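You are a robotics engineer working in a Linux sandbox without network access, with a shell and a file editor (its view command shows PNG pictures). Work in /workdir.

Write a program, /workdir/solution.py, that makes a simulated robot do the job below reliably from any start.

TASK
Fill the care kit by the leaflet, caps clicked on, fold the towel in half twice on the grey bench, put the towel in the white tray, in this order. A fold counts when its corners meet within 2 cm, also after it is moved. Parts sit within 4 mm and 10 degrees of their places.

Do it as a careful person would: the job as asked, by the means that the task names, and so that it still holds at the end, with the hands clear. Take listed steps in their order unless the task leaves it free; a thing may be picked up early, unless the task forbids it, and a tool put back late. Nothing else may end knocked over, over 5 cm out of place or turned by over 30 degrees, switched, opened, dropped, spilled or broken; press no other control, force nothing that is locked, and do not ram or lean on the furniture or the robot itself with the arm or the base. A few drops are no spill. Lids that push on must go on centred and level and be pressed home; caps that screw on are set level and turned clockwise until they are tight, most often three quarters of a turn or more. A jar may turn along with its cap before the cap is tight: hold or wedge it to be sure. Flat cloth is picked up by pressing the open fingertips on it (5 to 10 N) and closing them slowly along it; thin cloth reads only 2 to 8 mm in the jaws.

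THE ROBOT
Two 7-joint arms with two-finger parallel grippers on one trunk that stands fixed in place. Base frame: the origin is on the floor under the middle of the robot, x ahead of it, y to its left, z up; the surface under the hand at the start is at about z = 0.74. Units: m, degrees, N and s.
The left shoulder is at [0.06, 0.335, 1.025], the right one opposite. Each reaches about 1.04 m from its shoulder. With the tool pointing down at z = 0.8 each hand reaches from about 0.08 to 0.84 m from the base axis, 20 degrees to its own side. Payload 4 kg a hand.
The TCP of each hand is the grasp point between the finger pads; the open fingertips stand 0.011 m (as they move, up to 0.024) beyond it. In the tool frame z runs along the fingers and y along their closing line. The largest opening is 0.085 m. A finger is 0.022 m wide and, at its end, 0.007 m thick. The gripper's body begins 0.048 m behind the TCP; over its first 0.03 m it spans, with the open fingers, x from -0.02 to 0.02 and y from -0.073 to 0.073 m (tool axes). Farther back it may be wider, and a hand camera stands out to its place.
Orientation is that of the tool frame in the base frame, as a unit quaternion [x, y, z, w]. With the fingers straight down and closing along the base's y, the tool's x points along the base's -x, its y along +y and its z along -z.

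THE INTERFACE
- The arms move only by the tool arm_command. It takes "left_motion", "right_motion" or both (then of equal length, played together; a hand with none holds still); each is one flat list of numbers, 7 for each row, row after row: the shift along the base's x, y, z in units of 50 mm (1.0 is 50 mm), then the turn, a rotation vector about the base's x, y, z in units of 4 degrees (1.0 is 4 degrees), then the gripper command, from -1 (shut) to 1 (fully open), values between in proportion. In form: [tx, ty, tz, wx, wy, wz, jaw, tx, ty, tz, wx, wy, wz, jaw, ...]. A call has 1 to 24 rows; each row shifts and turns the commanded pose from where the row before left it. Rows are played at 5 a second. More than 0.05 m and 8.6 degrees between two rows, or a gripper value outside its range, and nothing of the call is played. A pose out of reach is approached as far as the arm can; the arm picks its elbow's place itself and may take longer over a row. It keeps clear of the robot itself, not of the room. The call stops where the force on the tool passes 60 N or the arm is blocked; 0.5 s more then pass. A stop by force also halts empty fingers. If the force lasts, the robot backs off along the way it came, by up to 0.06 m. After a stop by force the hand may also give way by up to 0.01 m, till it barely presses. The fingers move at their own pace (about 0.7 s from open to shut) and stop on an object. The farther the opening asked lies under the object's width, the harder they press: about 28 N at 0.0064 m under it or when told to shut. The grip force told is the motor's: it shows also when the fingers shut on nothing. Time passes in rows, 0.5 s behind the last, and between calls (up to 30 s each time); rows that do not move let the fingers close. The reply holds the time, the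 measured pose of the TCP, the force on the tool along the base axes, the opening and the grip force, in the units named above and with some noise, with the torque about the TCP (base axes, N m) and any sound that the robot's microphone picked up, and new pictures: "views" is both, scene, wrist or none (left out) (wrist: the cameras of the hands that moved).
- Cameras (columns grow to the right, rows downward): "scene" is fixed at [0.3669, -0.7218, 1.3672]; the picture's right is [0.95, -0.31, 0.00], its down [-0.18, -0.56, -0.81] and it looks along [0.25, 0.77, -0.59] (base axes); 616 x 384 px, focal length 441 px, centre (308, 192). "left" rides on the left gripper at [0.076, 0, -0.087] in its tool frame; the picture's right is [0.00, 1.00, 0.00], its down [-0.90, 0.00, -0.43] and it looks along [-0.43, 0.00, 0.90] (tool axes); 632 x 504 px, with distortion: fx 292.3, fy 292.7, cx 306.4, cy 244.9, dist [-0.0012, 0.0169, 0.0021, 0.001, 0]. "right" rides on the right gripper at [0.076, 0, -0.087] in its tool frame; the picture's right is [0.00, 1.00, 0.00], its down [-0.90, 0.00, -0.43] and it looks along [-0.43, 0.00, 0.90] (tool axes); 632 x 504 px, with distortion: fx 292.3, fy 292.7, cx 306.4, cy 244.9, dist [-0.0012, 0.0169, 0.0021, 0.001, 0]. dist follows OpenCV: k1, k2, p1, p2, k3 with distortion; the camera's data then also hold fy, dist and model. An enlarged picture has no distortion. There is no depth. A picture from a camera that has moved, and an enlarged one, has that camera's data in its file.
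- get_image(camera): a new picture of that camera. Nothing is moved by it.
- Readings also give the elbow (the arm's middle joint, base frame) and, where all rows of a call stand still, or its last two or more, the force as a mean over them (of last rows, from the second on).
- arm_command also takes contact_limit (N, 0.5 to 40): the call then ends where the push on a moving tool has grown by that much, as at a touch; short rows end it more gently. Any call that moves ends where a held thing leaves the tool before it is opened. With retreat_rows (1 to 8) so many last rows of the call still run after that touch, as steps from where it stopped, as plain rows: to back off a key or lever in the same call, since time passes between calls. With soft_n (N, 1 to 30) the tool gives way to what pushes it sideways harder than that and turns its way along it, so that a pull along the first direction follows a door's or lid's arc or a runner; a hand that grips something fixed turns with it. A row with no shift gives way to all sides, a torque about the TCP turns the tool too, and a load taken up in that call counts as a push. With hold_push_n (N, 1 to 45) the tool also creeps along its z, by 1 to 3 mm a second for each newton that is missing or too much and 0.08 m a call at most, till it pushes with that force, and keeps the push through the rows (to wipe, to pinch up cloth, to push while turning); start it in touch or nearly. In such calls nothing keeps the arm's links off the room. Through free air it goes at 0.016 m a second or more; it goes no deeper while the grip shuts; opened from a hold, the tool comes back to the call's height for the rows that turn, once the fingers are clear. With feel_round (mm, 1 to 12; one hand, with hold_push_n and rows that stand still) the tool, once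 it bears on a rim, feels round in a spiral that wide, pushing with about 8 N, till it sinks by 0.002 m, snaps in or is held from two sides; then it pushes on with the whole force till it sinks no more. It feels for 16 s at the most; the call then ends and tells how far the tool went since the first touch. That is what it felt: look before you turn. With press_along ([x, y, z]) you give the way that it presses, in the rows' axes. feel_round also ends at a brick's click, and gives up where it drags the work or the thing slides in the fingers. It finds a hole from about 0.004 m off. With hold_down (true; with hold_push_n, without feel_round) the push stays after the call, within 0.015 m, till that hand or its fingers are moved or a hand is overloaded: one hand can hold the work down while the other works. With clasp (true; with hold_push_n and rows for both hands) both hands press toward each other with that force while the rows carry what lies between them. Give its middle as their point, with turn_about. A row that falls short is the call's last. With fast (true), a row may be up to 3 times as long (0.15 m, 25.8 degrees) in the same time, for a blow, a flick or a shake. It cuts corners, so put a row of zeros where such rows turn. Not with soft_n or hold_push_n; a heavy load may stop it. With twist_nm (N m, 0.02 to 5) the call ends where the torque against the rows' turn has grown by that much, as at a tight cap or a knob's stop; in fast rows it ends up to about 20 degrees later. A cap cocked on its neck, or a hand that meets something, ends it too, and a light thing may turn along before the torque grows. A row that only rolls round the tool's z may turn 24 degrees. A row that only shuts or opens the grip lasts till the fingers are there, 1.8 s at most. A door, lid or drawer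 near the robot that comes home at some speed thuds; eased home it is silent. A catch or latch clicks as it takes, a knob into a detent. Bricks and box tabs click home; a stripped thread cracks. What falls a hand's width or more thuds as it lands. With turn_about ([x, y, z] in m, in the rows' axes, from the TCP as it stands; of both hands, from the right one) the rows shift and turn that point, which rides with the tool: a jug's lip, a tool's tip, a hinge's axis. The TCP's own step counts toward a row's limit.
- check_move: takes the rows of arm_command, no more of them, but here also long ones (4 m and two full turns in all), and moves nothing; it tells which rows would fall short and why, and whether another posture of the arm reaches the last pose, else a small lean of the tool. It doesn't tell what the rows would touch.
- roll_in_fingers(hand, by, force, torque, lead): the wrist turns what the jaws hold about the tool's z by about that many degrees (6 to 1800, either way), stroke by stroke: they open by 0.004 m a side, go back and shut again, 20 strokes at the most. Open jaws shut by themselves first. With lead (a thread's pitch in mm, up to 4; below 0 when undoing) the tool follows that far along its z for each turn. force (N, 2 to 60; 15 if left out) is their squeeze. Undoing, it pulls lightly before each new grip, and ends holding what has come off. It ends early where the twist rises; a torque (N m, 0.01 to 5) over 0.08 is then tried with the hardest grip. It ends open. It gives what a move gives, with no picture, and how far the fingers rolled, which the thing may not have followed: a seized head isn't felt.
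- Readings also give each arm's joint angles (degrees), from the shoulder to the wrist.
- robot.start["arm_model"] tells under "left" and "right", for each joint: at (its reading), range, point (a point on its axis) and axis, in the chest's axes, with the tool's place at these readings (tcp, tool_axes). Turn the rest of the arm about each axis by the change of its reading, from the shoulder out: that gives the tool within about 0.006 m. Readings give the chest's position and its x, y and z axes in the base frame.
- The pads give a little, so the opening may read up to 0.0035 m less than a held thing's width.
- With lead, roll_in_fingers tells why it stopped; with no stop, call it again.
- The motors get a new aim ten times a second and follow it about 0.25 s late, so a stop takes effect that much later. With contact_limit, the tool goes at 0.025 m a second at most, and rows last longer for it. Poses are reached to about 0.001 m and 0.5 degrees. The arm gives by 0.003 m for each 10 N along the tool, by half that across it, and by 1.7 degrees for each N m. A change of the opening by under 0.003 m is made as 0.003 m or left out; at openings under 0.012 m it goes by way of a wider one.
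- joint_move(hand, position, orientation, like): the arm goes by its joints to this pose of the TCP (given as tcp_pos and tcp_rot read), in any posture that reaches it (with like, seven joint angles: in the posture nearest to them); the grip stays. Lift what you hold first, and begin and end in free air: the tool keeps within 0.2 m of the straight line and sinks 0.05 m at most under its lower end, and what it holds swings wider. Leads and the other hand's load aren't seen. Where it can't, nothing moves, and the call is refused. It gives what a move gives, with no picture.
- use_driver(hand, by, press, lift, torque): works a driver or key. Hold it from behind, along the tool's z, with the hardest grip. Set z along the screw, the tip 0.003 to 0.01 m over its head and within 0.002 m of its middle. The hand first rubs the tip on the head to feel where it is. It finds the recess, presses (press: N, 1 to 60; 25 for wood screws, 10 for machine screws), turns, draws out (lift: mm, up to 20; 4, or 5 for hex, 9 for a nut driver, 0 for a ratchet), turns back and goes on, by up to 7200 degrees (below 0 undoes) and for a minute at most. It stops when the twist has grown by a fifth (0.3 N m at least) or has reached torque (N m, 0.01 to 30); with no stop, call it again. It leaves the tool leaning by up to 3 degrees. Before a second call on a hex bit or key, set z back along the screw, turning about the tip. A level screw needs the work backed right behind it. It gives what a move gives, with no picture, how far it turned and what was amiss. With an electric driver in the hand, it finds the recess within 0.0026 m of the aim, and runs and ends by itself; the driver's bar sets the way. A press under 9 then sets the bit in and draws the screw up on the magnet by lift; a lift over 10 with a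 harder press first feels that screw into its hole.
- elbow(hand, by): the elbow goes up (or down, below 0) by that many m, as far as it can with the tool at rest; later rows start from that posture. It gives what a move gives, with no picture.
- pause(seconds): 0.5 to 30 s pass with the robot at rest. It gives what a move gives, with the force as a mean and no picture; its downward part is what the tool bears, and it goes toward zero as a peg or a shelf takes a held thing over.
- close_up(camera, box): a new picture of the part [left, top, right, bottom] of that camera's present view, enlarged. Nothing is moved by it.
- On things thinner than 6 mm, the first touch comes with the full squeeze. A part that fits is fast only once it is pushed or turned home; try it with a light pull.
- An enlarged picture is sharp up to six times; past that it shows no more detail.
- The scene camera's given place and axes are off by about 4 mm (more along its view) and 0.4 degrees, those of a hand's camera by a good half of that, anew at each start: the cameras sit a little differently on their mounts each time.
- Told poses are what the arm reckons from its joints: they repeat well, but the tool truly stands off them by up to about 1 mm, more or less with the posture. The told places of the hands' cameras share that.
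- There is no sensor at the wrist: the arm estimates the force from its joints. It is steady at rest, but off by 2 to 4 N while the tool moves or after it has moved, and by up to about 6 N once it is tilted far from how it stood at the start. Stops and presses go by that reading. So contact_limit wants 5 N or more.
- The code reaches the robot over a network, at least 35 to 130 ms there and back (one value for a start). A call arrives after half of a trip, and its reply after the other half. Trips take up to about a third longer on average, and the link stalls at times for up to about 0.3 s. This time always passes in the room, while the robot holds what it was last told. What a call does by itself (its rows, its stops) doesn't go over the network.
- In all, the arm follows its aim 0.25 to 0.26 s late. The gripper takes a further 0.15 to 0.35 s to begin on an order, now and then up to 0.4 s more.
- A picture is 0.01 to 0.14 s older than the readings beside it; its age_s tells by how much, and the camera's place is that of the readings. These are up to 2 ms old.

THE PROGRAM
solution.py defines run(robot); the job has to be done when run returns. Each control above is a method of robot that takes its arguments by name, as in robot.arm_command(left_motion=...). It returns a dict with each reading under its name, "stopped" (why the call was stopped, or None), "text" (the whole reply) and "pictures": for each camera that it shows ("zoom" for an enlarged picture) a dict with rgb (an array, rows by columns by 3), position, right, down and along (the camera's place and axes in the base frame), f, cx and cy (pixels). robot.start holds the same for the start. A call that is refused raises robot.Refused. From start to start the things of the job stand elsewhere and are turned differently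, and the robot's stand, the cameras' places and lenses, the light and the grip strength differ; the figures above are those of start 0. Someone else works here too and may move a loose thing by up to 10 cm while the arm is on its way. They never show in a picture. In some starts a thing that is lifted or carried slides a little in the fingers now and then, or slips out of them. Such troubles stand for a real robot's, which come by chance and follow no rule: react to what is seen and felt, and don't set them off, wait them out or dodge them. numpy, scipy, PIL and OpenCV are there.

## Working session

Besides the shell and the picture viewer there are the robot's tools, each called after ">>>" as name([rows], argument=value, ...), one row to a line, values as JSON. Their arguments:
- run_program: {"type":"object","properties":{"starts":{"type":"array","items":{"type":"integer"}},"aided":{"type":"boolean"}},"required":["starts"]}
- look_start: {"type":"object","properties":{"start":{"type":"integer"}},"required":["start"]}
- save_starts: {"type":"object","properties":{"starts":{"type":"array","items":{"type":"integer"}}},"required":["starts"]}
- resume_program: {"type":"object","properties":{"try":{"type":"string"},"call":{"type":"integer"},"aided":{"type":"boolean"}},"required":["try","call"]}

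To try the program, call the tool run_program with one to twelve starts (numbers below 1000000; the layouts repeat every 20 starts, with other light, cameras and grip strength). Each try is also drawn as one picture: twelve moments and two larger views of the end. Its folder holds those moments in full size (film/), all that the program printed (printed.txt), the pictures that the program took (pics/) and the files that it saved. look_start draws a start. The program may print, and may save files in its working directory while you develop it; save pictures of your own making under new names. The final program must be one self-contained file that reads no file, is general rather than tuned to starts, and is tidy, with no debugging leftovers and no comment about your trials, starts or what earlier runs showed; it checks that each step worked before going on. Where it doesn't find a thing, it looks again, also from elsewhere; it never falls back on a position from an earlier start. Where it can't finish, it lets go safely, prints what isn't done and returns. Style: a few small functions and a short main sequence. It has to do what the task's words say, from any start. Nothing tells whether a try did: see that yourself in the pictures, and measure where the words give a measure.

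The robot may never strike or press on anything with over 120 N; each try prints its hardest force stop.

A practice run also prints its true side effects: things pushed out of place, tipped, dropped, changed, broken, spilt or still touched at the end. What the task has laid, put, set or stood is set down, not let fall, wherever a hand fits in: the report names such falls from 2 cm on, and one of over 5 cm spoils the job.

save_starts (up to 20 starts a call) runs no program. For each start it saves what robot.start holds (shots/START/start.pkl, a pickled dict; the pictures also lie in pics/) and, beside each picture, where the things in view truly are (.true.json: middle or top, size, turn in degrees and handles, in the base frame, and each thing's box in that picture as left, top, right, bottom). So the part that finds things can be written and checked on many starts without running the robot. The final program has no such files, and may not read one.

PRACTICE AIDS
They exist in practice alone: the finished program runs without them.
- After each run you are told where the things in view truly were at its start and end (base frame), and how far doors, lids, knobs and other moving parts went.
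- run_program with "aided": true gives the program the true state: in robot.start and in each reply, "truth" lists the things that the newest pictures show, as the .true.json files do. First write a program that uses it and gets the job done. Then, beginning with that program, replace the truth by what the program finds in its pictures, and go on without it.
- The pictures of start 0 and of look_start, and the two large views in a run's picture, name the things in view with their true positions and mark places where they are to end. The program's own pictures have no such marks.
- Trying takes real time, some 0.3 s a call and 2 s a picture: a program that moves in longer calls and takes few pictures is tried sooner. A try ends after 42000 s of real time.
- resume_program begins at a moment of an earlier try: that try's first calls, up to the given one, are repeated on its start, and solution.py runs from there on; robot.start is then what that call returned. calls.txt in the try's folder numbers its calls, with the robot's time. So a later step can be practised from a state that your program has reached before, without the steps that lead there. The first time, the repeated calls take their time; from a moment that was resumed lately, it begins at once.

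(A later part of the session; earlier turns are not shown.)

```bash
cd /workdir; cat src/c_towel.py; cat runs/081_start383/printed.txt; cat runs/081_start385/printed.txt; ls runs/081_start383/pics | grep png | tr '\n' ' '; echo; ls runs/081_start385/pics | grep png | tr '\n' ' '
```

```text
# ---------------------------------------------------------------- the towel

TOWEL_SIDE = 0.297
PLY = 0.0012
PRESS = 9.0
BITE = 0.044
TILT, FLAT = 45.0, 72.0
AHEAD, DEPTH = 0.024, 0.022
FLAPS = {"clean": 0.07, "creased": 0.082, "missed": 0.092}
CLEAR_OF_EDGE = ((0.05, 0.09, 40), (0.065, 0.03, FLAT), (0.055, -0.04, 90))
WEDGE = ((0.004, -0.04, 100), (0.004, -0.024, 100), (0.011, -0.014, 100), (0.011, -0.006, 100), (0.003, 0.0, 100), (0.003, 0.001, FLAT))
SHORT_WEDGE = ((0.004, -0.04, 100), (0.004, -0.016, 100), (0.006, -0.008, 100), (0.003, 0.0, 100), (0.003, 0.009, 80), (-0.007, 0.009, FLAT))
PEEL = ((0.04, 0.03, 40), (0.12, 0.04, 0), (0.25, 0.042, -35), (0.63, 0.042, -40),
        (0.8, 0.038, -40), (0.95, 0.03, -40), (1.0, 0.018, -40), (1.0, 0.014, -40))
LIFT = ((0.0, 0.02, FLAT, 0), (0.1, 0.08, 45, 0), (0.35, 0.17, 12, 15), (0.6, 0.23, -4, 50), (1.0, 0.25, -10, 90))
LAY = ((1.0, 1.8, 1.0), (1.0, 1.0, 1.0), (0.7, 0.8, 0.85), (0.4, 0.58, 0.55), (0.15, 0.3, 0.2), (0.0, 0.0, 0.0))
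SWERVE = {0: -4.0, 90: 4.0, -90: -2.0}
LAY_TILTS = ((48, 45), (45, 37), (43, 29), (41, 21), (42, 45), (36, 42))
OUT_OF_TRAY = (0.045, 0.01, 9.0)
STACK_GRIP = (0.015, 0.032)
THICKNESS = {1: (0.0011, 0.0025), 2: (0.0021, 0.006), 4: (0.0034, 0.008)}
X, Y = np.eye(2)

# How the left hand takes so many layers over the bench's left edge: how far from their corner,
# with what overhang in each try, and with the towel at what angle.
EdgeGrip = collections.namedtuple("EdgeGrip", "layers ahead overhangs angle")
CLEAN = EdgeGrip(1, 0.031, (0.027, 0.017, 0.027), 0.0)
CREASED = EdgeGrip(1, 0.03, (0.017, 0.027, 0.014), 0.0)
STRIP = EdgeGrip(2, 0.058, (0.027, 0.031, 0.035), 0.0)
SQUARE = EdgeGrip(4, 0.049, (0.031, 0.031, 0.031), -8.0)


class Spoilt(Exception):
    """The towel is not held or does not lie as it should."""


def bench_edges(corner, camera):
    """The bench's front and left edges, from the corner where they meet; from outside, its side would confuse."""
    x, y = to_frame(corner, camera)
    run = np.linspace(0.01, 0.4, 60)
    return [(0, -s, BENCH_Z, 1, 0) for s in run[:60 if x > 0 else 1]] + [(s, 0, BENCH_Z, 0, -1) for s in run[:60 if y < 0 else 1]]


def find_bench(picture):
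    """The bench's front left corner as a frame, or None."""
    plan = Plan((0.4, 0.3), 0.45, 0.004, BENCH_Z)
    red, _, blue = np.moveaxis(plan.draw(picture, balanced(picture), 1e-3), -1, 0)
    grey = np.clip((blue - 0.45) / 0.25, 0, 1) * np.clip((1.15 - red / blue) / 0.1, 0, 1)
    clear = ndimage.minimum_filter(in_view(picture, project(picture, plan.points)), 7)
    front, left = [clear * sign * ndimage.gaussian_filter(grey, 1.0, order=order) for sign, order in ((1, (1, 0)), (-1, (0, 1)))]
    strength = np.minimum(ndimage.uniform_filter1d(front, 31, axis=1, origin=15), ndimage.uniform_filter1d(left, 31, axis=0, origin=-15))
    return np.r_[plan.place(np.unravel_index(strength.argmax(), strength.shape)), 0.0] if strength.max() > 0.15 else None


def warmth(picture, white=None):
    rgb = balanced(picture, white)
    return np.log(rgb[..., 0] / rgb[..., 2])


def sight_ends(picture):
    """Where the lines of sight of an enlarged picture meet the level of the bench."""
    v, u = np.indices(picture["rgb"].shape[:2])[..., None] + 0.5
    sight = picture["f"] * picture["along"] + (u - picture["cx"]) * picture["right"] + (v - picture["cy"]) * picture["down"]
    return picture["position"] + sight * (BENCH_Z - picture["position"][2]) / np.minimum(sight[..., 2:], -1.0)


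def lowest_point(picture, mask, place, reach):
    """The lowest pixel of a picture's mask within reach of a place, or None."""
    scale = picture["f"] / np.linalg.norm(place - picture["position"])
    labels = ndimage.label(mask, np.ones((3, 3)))[0]
    pixels = np.argwhere((labels > 0) & (np.bincount(labels.ravel())[labels] > 300))[:, ::-1] + 0.5
    pixels = pixels[np.linalg.norm(pixels - project(picture, place), axis=1) < reach * scale]
    if not len(pixels):
        return None
    return pixels[pixels[:, 1] > pixels[:, 1].max() - 0.001 * scale].mean(axis=0) + [0.0, 0.001 * scale]


def outline(plan, mask):
    """The outline of the largest patch, counter-clockwise, one point a millimetre, and its area."""
    contours, _ = cv2.findContours((mask > 0.5).astype(np.uint8), cv2.RETR_EXTERNAL, cv2.CHAIN_APPROX_NONE)
    if not contours:
        return None, 0.0
    points = plan.place(max(contours, key=cv2.contourArea)[:, 0, ::-1])
    area = 0.5 * np.sum(points[:, 0] * np.roll(points[:, 1], -1) - points[:, 1] * np.roll(points[:, 0], -1))
    points = ndimage.gaussian_filter1d(points[::1 if area > 0 else -1], 1.5, axis=0, mode="wrap")
    points = np.vstack([points, points[:1]])
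    run = np.r_[0, np.cumsum(np.linalg.norm(np.diff(points, axis=0), axis=1))]
    even = np.arange(0, max(run[-1], 0.002), 0.001)
    return np.stack([np.interp(even, run, points[:, k]) for k in (0, 1)], axis=1), abs(area)


def line_through(points):
    """A point and the direction of the best line, and the points' scatter about it."""
    middle = points.mean(axis=0)
    direction = np.linalg.svd(points - middle, full_matrices=False)[2][0]
    direction *= np.sign(direction @ (points[-1] - points[0])) or 1.0
    return middle, direction, np.std((points - middle) @ across(direction))


def crossing(p, u, q, v):
    return p + u * ((q - p) @ across(v)) / (u @ across(v))


class Tip:
    """A convex bend of the outline, with how much it looks like a corner of the towel."""

    def __init__(self, points, index):
        self.index = index
        before = line_through(stretch_of(points, index - 45, 40))
        after = line_through(stretch_of(points, index + 6, 40))
        self.angle = 180.0 - wrap(bearing(after[1]) - bearing(before[1]))
        self.inward = unit(across(before[1]) + across(after[1]))
        self.place = points[index]
        self.quality = 0.0
        if 50 < self.angle < 135:
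            apex = crossing(*before[:2], *after[:2])
            gap = np.linalg.norm(apex - points[index])
            self.quality = np.exp(-0.5 * (((self.angle - 90) / 14) ** 2 + (max(gap - 0.003, 0) / 0.004) ** 2
                                          + (max(before[2], after[2]) / 0.0015) ** 2))
            if gap < 0.006:
                self.place = apex


def tips(points):
    if points is None or len(points) < 100:
        return []
    ahead, behind = np.roll(points, -16, axis=0) - points, points - np.roll(points, 16, axis=0)
    turn = np.degrees(np.arctan2(behind[:, 0] * ahead[:, 1] - behind[:, 1] * ahead[:, 0], (ahead * behind).sum(axis=1)))
    peaks = (turn == ndimage.maximum_filter1d(turn, 31, mode="wrap")) & (turn > 28)
    return [Tip(points, int(i)) for i in np.flatnonzero(peaks)]


def tip_near(points, place, inward, reach):
    """The outermost tip of an outline near a place, or None."""
    found = [t for t in tips(points) if t.inward @ inward > 0.7 and np.linalg.norm(t.place - place) < reach]
    print("   corner", [((t.place * 1000).round().tolist(), round(t.angle), round(float(t.quality), 2)) for t in found])
    return min(found, key=lambda t: t.place @ inward, default=None)


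def stretch_of(points, first, count):
    """So many points of the outline from the first on, backward if the count is negative."""
    return points.take(range(first, first + count, np.sign(count)), axis=0, mode="wrap")


def bulge(points):
    """How far a stretch of the outline strays from its chord."""
    return np.abs((points - points[0]) @ across(unit(points[-1] - points[0]))).max()


def near_corners(points, area):
    """The near left and near right corners, if a whole edge runs between them and the right side edge is straight; else None.
    Between sharp corners the edge may have a pleat; on a towel that lies flat, the corners may be curled."""
    for right, left in itertools.permutations(tips(points), 2):
        run, span = (right.index - left.index) % len(points), np.linalg.norm(left.place - right.place)
        if area > 0.052 and 66 < right.angle < 100 and right.quality > (0.1 if area > 0.075 else 0.3) \
                and abs(bearing(right.inward) - 45) < 30 and bulge(stretch_of(points, right.index, 110)) < 0.008 \
                and 0.272 - 0.07 * min(left.quality, right.quality) < span < 0.31 and run < 325 \
                and 60 < left.angle < 115 and bulge(stretch_of(points, left.index, run)) < 0.03:
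            return [Corner(h, t.place, wrap(bearing(t.inward) + SIDE[h] * 45)) for h, t in zip(HANDS, (left, right))]
    return None


def outermost(points, corner, reach):
    """The point of the outline that lies farthest out at a corner, within reach of it, and how much of the corner is missing there."""
    axes = np.array([corner.point(1, 0), corner.point(0, 1)]) - corner.place
    near = [] if points is None else points[np.linalg.norm(points - corner.place, axis=1) < reach]
    if not len(near):
        raise Spoilt("a corner is not where it should be")
    place = near[(near @ axes.sum(axis=0)).argmin()]
    local = (points - place) @ axes.T
    edges = [local[(np.abs(local[:, k] - 0.055) < 0.025) & (local[:, 1 - k] < 0.02), 1 - k] for k in (0, 1)]
    return place, -0.707 * sum(np.median(edge) for edge in edges if len(edge))


def edge_points(points, first, last):
    """Two points of an edge that runs from one index of the outline to a later one, as tips."""
    ends = [Tip(points, index % len(points)) for index in (first, last)]
    inward = 0.707 * across(unit(points[ends[1].index] - points[ends[0].index]))
    for end in ends:
        end.place, end.inward, end.quality = points[end.index], inward, 0.0
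    return ends


def grips(points, found, combed):
    """Pairs of tips to lift the towel by, each with its worth; from the first to the second the towel is on the left.
    A whole edge is best. A corner's edge brings a whole edge out; once the towel is combed, its nearest tip is a corner.
    Edges are taken well away from their corners, which a pinch would crease. A heap is taken by its longest, sharpest lobes."""
    middle, area = points.mean(axis=0), cv2.contourArea(points.astype(np.float32))
    for a in found:
        for b in found:
            run, span = (b.index - a.index) % len(points), np.linalg.norm(b.place - a.place)
            if 0.25 < span < 0.325 and run < 350 and bulge(stretch_of(points, a.index, run)) < 0.025 and area > 0.05 \
                    and max(abs(a.angle - 90), abs(b.angle - 90)) < 28 and max(a.quality, b.quality) > 0.3:
                yield (3 + a.quality + b.quality - abs(span - TOWEL_SIDE) / 0.04, *edge_points(points, a.index + 55, b.index - 55))
            elif 0.08 < span and run < len(points) / 2:
                lobes = sum(min(np.linalg.norm(t.place - middle), 0.13) - max(t.angle, 45) / 1000 for t in (a, b))
                yield 10 * lobes - 5 * span - 0.6, a, b
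        trailing = combed and a.angle < 115 and a.place[0] < points[:, 0].min() + 0.005
        for way in (1, -1) * int(trailing or a.quality > 0.35):
            arm = next((n for n in range(60, 260, 5) if bulge(stretch_of(points, a.index, way * n)) > 0.004 + 3e-5 * n), 260)
            if arm > 125 or trailing:
                far = np.clip(arm - 15, 130, 230)
                ends = edge_points(points, *sorted(a.index + way * n for n in (min(far - 95, 55), far)))
                yield (1 + 0.5 * max(a.quality, trailing) + arm / 400 + 0.15 * (ends[way > 0].place[1] > a.place[1]), *ends)


def ranked(points, found, combed, creased):
    """The grips with their worth, the best first. The near edge, which was combed last, is the likeliest to be clean.
    The creased side of the towel should not come to the left hand."""
    options = []
    for worth, a, b in grips(points, found, combed):
        for grip in (Grip(a, b, 1.0), Grip(b, a, -1.0)):
            _, angle, _, inward = grip.line()
            bonus = 0.3 * inward[0] * (worth > 1) - 0.3 * max(creased @ heading(angle), 0.0) - 0.02 * abs(angle - 90) / 90
            options += [(worth + bonus, grip)] * int(abs(angle - 90) < 115)
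    return sorted(options, key=lambda option: -option[0])


def quad(points):
    """The outline's outermost points toward its four corners: near left, near right, far left, far right."""
    turn = cv2.minAreaRect((points * 1000).astype(np.float32))[2]
    ahead = heading((turn + 45) % 90 - 45)
    return np.array([points[np.argmax(points @ (x * ahead + y * across(ahead)))] for x in (-1, 1) for y in (1, -1)])


def neat(points, area, length):
    """Whether an outline is that of the towel folded to half its side by this length, with nothing standing out."""
    sides = np.sort(cv2.minAreaRect((points * 1000).astype(np.float32))[1]) / 1000 if area > 0.01 else np.zeros(2)
    print("   neat", (sides * 1000).round().tolist(), round(area, 4), round(area / max(sides.prod(), 1e-6), 3))
    return (np.abs(sides - [TOWEL_SIDE / 2, length] - 0.008) < 0.022).all() and area > 0.82 * sides.prod()


def touch_pose(xy, up, yaw, lean, opening):
    """The pose with the lowest edge of the fingertips up above the bench at xy."""
    p = pose(at_height(xy, BENCH_Z + up), yaw, lean, opening)
    return changed(p, 0.009 * np.sin(np.radians(np.linalg.norm(lean))) * UP - finger_length(opening) * rotation(p).apply(UP))


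def level_pose(hand, xy, up, yaw, opening=0.0, lean=(0.0, 0.0)):
    """The touch pose, leant further as the arm's reach needs; open fingertips stay level."""
    away = unit(xy - SHOULDER[hand][:2])
    p = within_reach(hand, touch_pose(xy, up, yaw, lean, opening), heading(yaw) * np.sign(heading(yaw) @ away) if opening else away)
    return touch_pose(xy, up, yaw, p[4:6], opening)


def pad_pose(corner, layers):
    """The left hand with its open fingertips just inside a near left corner of so many layers: one behind the other,
    or, to turn the folded towel, on both sides of its diagonal."""
    if layers == 4:
        return level_pose("left", corner.point(0.068, 0.074), layers * PLY, 135 + corner.angle, OPEN)
    p = touch_pose(corner.point(0.06, 0.047), layers * PLY, 270 + corner.angle, (0.0, 0.0), OPEN)
    return within_reach("left", p, heading(corner.angle))


def opened(p, opening, side=0.0):
    """The pose with another opening in which that fingertip keeps its place."""
    new = changed(p, opening=opening)
    return changed(new, fingertip(p, side) - fingertip(new, side))


def face_pose(hand, xy, up, angle, opening=0.0, tilt=TILT, roll=0.0, back=0.0):
    """The hand at its own side of the towel, whose side edges run at angle, with the fingers leant inward
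    by tilt and backward by back. The end of the lower pad is up above the bench at xy."""
    p = pose(UP, 180 + angle + SIDE[hand] * roll, tilt * heading(angle - SIDE[hand] * 90) - back * heading(angle), opening)
    return changed(p, at_height(xy, BENCH_Z + up) - fingertip(p, -SIDE[hand]))


def eased(hand, poses_of):
    """The poses that poses_of gives for the least backward lean at which the arm is at ease in them all."""
    options = map(poses_of, sorted(range(-20, 40), key=abs))
    return next((poses for poses in options if all(at_ease(hand, p) for p in poses)), poses_of(0))


def easy_face_pose(hand, xy, up, angle, tilt=TILT, roll=0.0, back=0.0):
    return eased(hand, lambda more: [face_pose(hand, xy, up, angle, 0.0, tilt, roll, back + more)])[0]


class Corner:
    """A near corner of the towel on a hand's side."""

    def __init__(self, hand, place, angle):
        self.hand, self.place, self.angle = hand, place, angle

    def point(self, ahead, inward):
        return self.place + ahead * heading(self.angle) + inward * heading(self.angle - SIDE[self.hand] * 90)


class Grip:
    """A tip for each hand. The towel lies to the right of the line from the right hand to the left one, if the way is 1."""
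    inset = {"left": 0.026, "right": 0.026}

    def __init__(self, left, right, way):
        self.ends, self.way = {"left": left, "right": right}, way

    def line(self):
        """Centre, angle and span of two pinches just inside the tips, and the direction into the towel."""
        left, right = [t.place + self.inset[h] * t.inward for h, t in self.ends.items()]
        return (left + right) / 2, 90 + wrap(bearing(left - right) - 90), np.linalg.norm(left - right), -self.way * across(unit(left - right))
000_left.png 000_right.png 000_scene.png 001_right.png 002_right.png 004_right.png 005_right.png 006_right.png 008_right.png 009_right.png 012_right.png 015_right.png 020_right.png 021_right.png 024_right.png 026_right.png 031_right.png 033_right.png 035_right.png 038_right.png 044_right.png 045_right.png 047_right.png 050_right.png 055_right.png 057_right.png 059_right.png 062_right.png 067_right.png 068_right.png 071_right.png 073_right.png 078_right.png 079_right.png 082_right.png 084_right.png 089_right.png 090_right.png 093_right.png 095_right.png 101_right.png 102_right.png 105_right.png 107_right.png 114_right.png 120_right.png 121_right.png 124_right.png 126_right.png 132_right.png 138_right.png 139_left.png 140_left.png 141_left.png 142_left.png 144_left.png 145_left.png 145_right.png 146_left.png 146_right.png 149_left.png 149_right.png 164_left.png 164_right.png 166_left.png 172_right.png 173_zoom.png 174_right.png 176_zoom.png 182_left.png 189_left.png 205_left.png 205_right.png 206_left.png 213_right.png 214_zoom.png 215_right.png 216_zoom.png 222_left.png 229_left.png 241_left.png 241_right.png 242_left.png 242_right.png 250_left.png 250_right.png 251_left.png 257_left.png 258_left.png 269_left.png 275_right.png 283_left.png 310_right.png 
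000_left.png 000_right.png 000_scene.png 001_right.png 002_right.png 004_right.png 005_right.png 007_right.png 008_right.png 009_right.png 012_right.png 013_right.png 015_right.png 016_right.png 017_right.png 019_right.png 020_right.png 023_right.png 026_right.png 031_right.png 032_right.png 035_right.png 038_right.png 043_right.png 044_right.png 047_right.png 050_right.png 055_right.png 056_right.png 059_right.png 061_right.png 066_right.png 068_right.png 070_right.png 073_right.png 078_right.png 079_right.png 081_right.png 084_right.png 089_right.png 090_right.png 092_right.png 095_right.png 101_right.png 102_right.png 104_right.png 107_right.png 113_right.png 118_right.png 120_right.png 122_right.png 124_right.png 130_right.png 136_right.png 137_right.png 139_right.png 141_right.png 147_right.png 153_right.png 154_left.png 155_left.png 156_left.png 157_left.png 159_left.png 160_left.png 160_right.png 161_left.png 161_right.png 164_left.png 164_right.png 179_left.png 179_right.png 181_left.png 187_right.png 188_zoom.png 189_right.png 191_zoom.png 197_left.png 204_left.png 222_left.png 222_right.png 223_left.png 230_right.png 231_zoom.png 232_right.png 233_zoom.png 239_left.png 246_left.png 258_left.png 258_right.png 259_left.png 259_right.png 267_left.png 267_right.png 268_left.png 274_left.png 276_left.png 286_left.png 293_right.png 300_left.png 306_left.png 335_right.png 
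```

View /workdir/runs/081_start383/film.png

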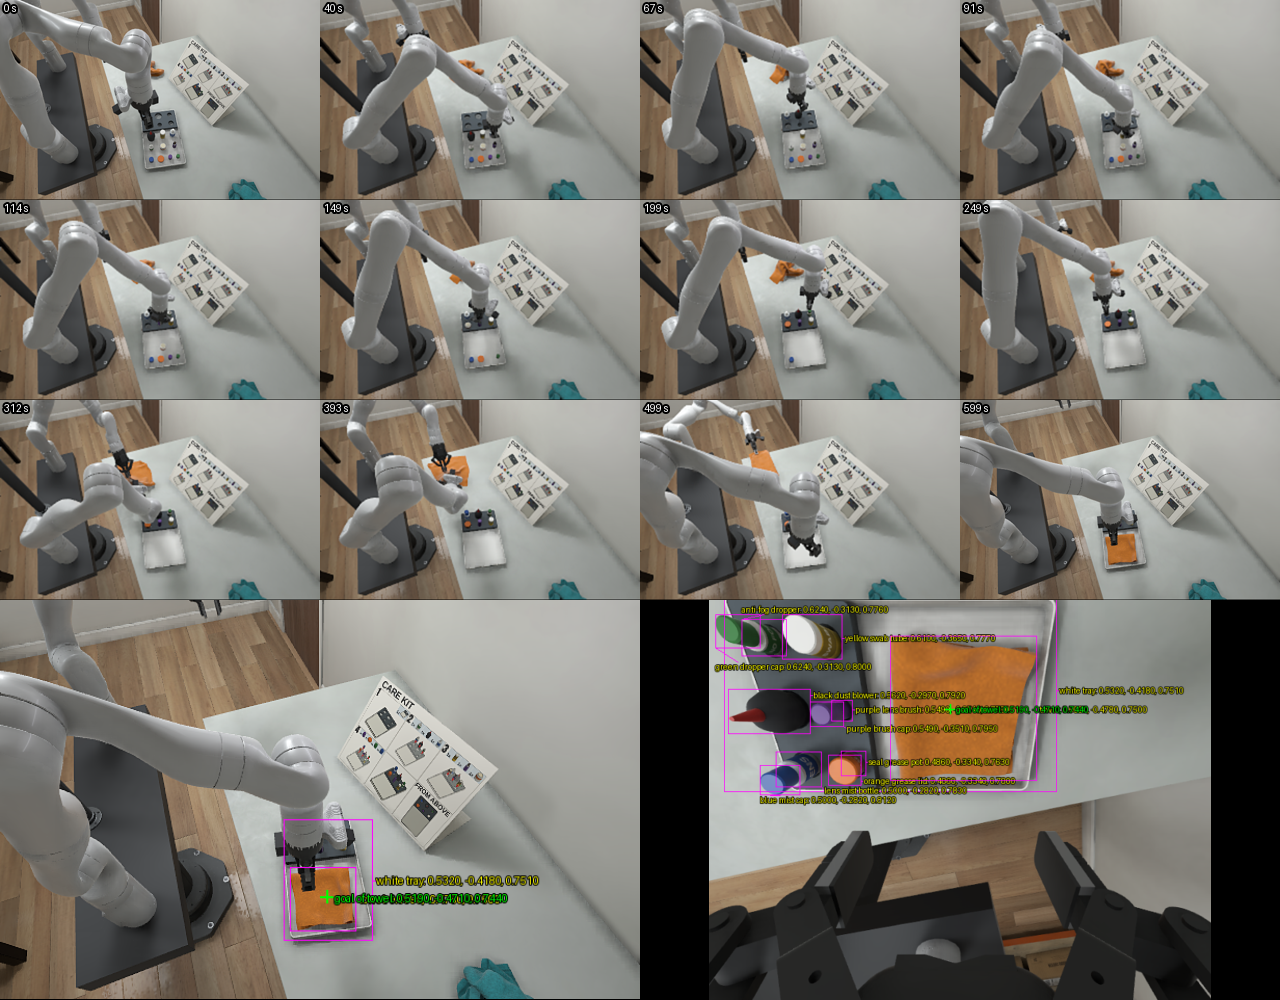

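```bash
cd /workdir; cat > mont.py <<'EOF'
import sys
from PIL import Image, ImageDraw
run, ncols, width = sys.argv[1], int(sys.argv[2]), int(sys.argv[3])
names = sys.argv[4:]
ims = []
for n in names:
    box = None
    if ":" in n:
        n, b = n.split(":"); box = tuple(map(int, b.split(",")))
    r = run
    if "/" in n:
        r, n = n.split("/")
    im = Image.open(f"runs/{r}/pics/{n}.png").convert("RGB")
    if box: im = im.crop(box)
    im = im.resize((width, int(width * im.height / im.width)), Image.LANCZOS)
    ImageDraw.Draw(im).text((4, 4), r[-3:] + " " + n, fill=(255, 255, 0))
    ims.append(im)
h = max(i.height for i in ims)
out = Image.new("RGB", (ncols * width, h * -(-len(ims) // ncols)))
for k, im in enumerate(ims):
    out.paste(im, (k % ncols * width, k // ncols * h))
out.save("viz/a.png")
EOF
python3 mont.py 081_start383 4 480 206_left 222_left 229_left 241_left 241_right 242_left 242_right 250_left 251_left 257_left 258_left 269_left 275_right 283_left 310_right
```

```text
(no output)
```

View /workdir/viz/a.png

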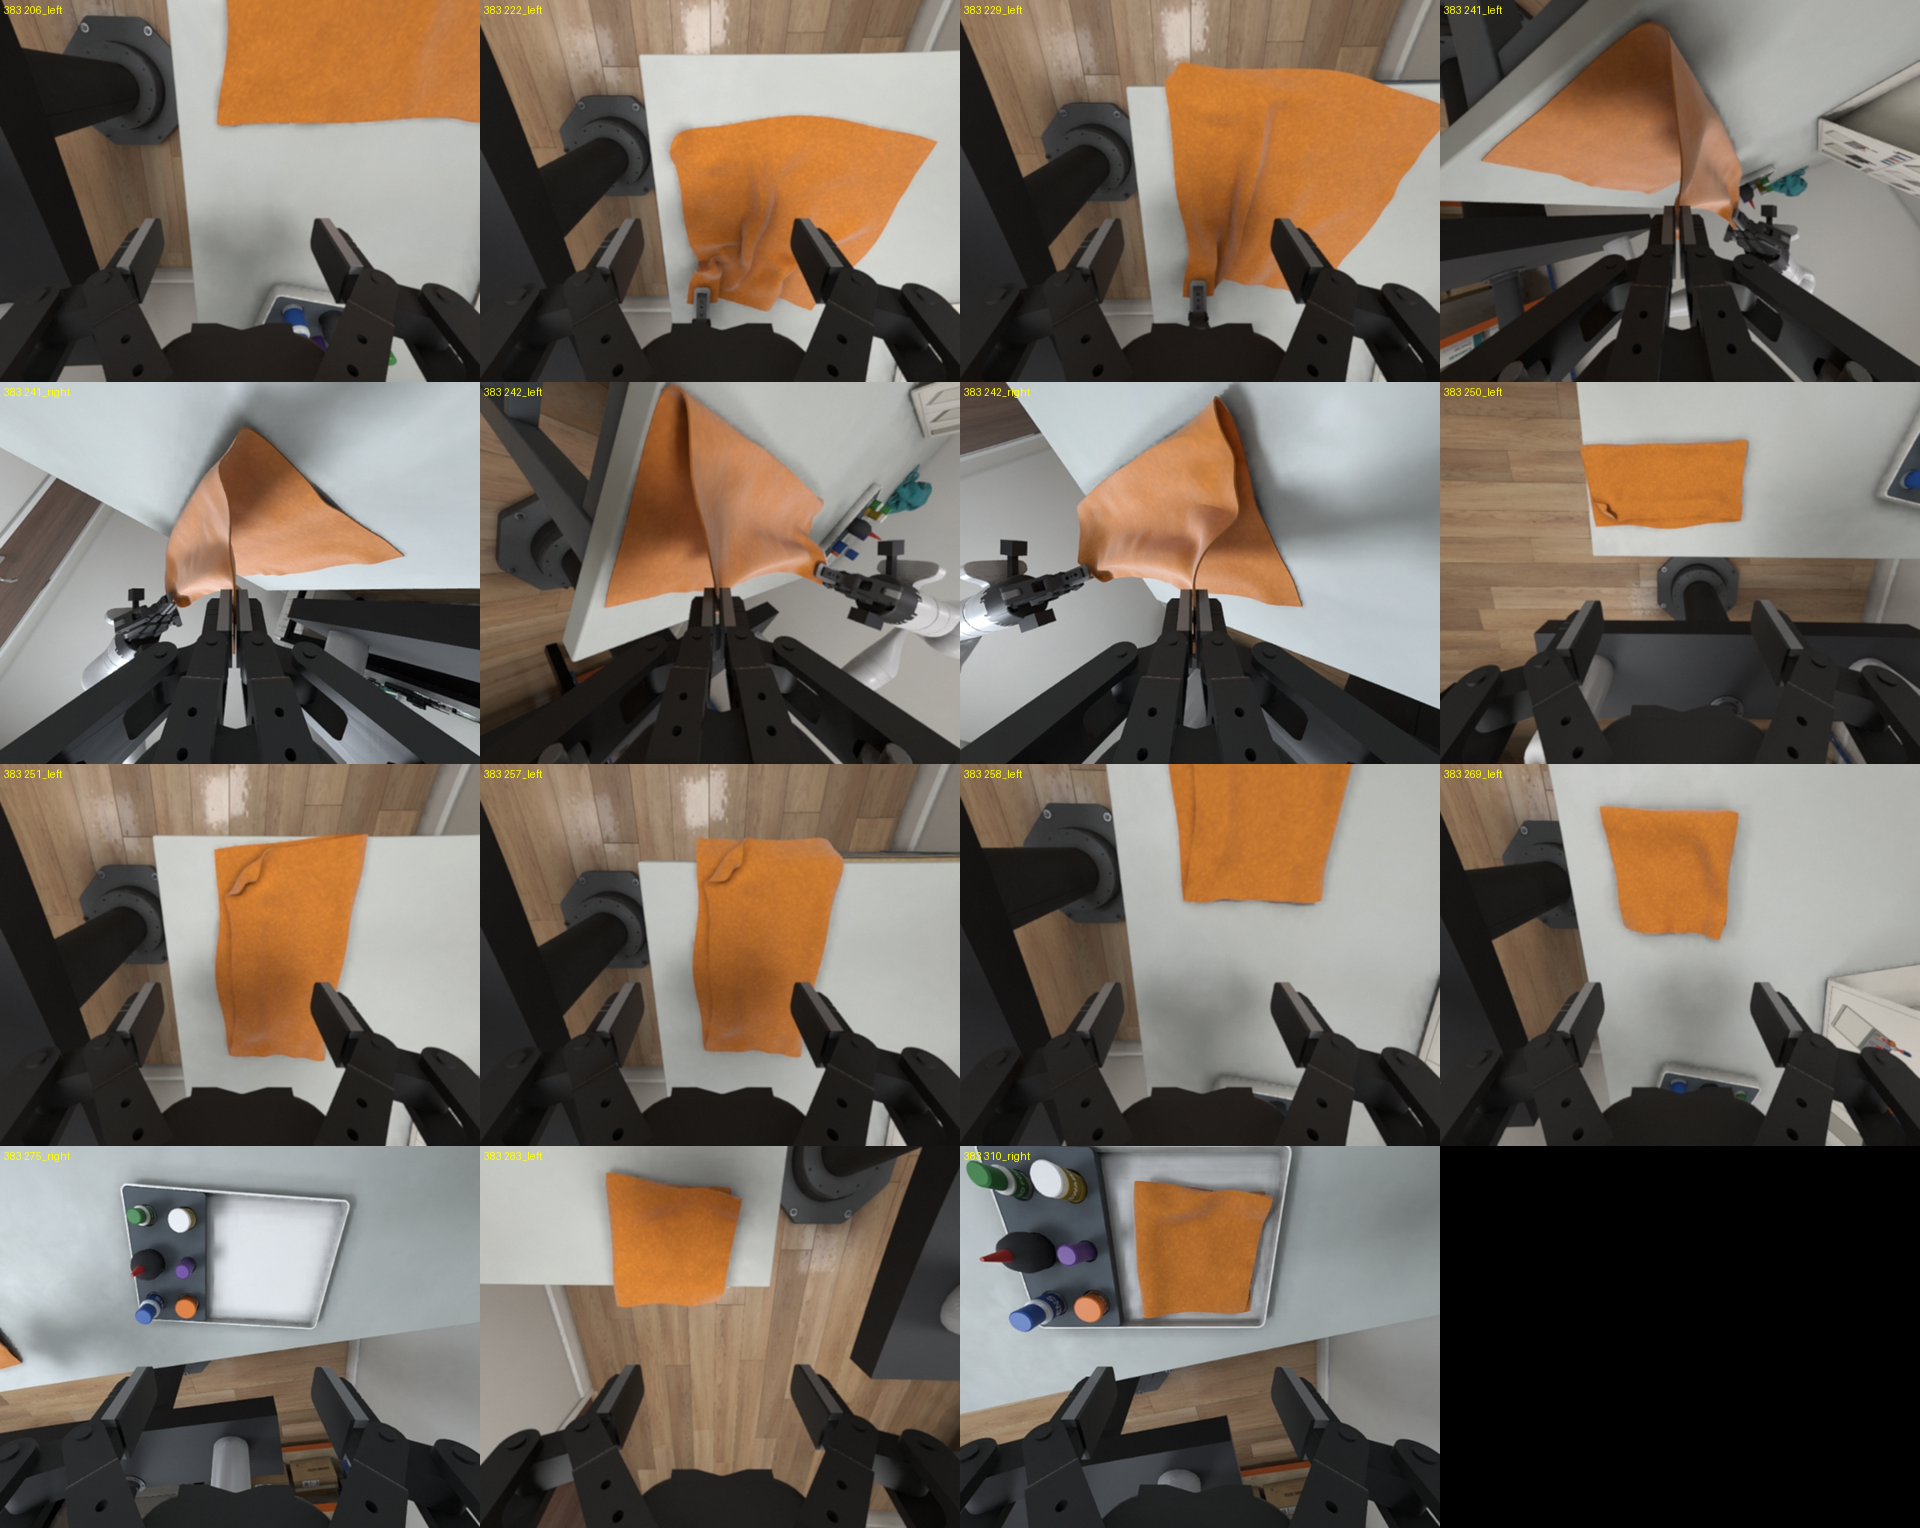

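```bash
cd /workdir; python3 mont.py 081_start385 4 480 223_left 239_left 246_left 259_left 259_right 267_left 268_left 274_left 276_left 286_left 293_right 300_left 306_left 335_right; sed -n 262,340p runs/081_start385/calls.txt | cut -c1-150
```

```text
262 598.6 s arm_command
263 603.9 s arm_command
264 607.5 s arm_command
265 611.3 s arm_command
266 612.4 s arm_command
267 617.8 s arm_command
268 619.2 s arm_command
269 625.1 s arm_command
270 625.9 s arm_command
271 627.5 s arm_command
272 633.3 s arm_command
273 634.7 s arm_command
274 636.2 s arm_command
275 638.8 s arm_command
276 640.2 s arm_command
277 641.6 s arm_command
278 642.8 s arm_command
279 643.0 s check_move
280 643.1 s check_move
281 643.2 s check_move
282 647.9 s arm_command
283 653.3 s arm_command
284 654.1 s arm_command
285 655.7 s arm_command
286 657.1 s arm_command
287 658.3 s arm_command
288 659.1 s arm_command
289 660.9 s arm_command
```

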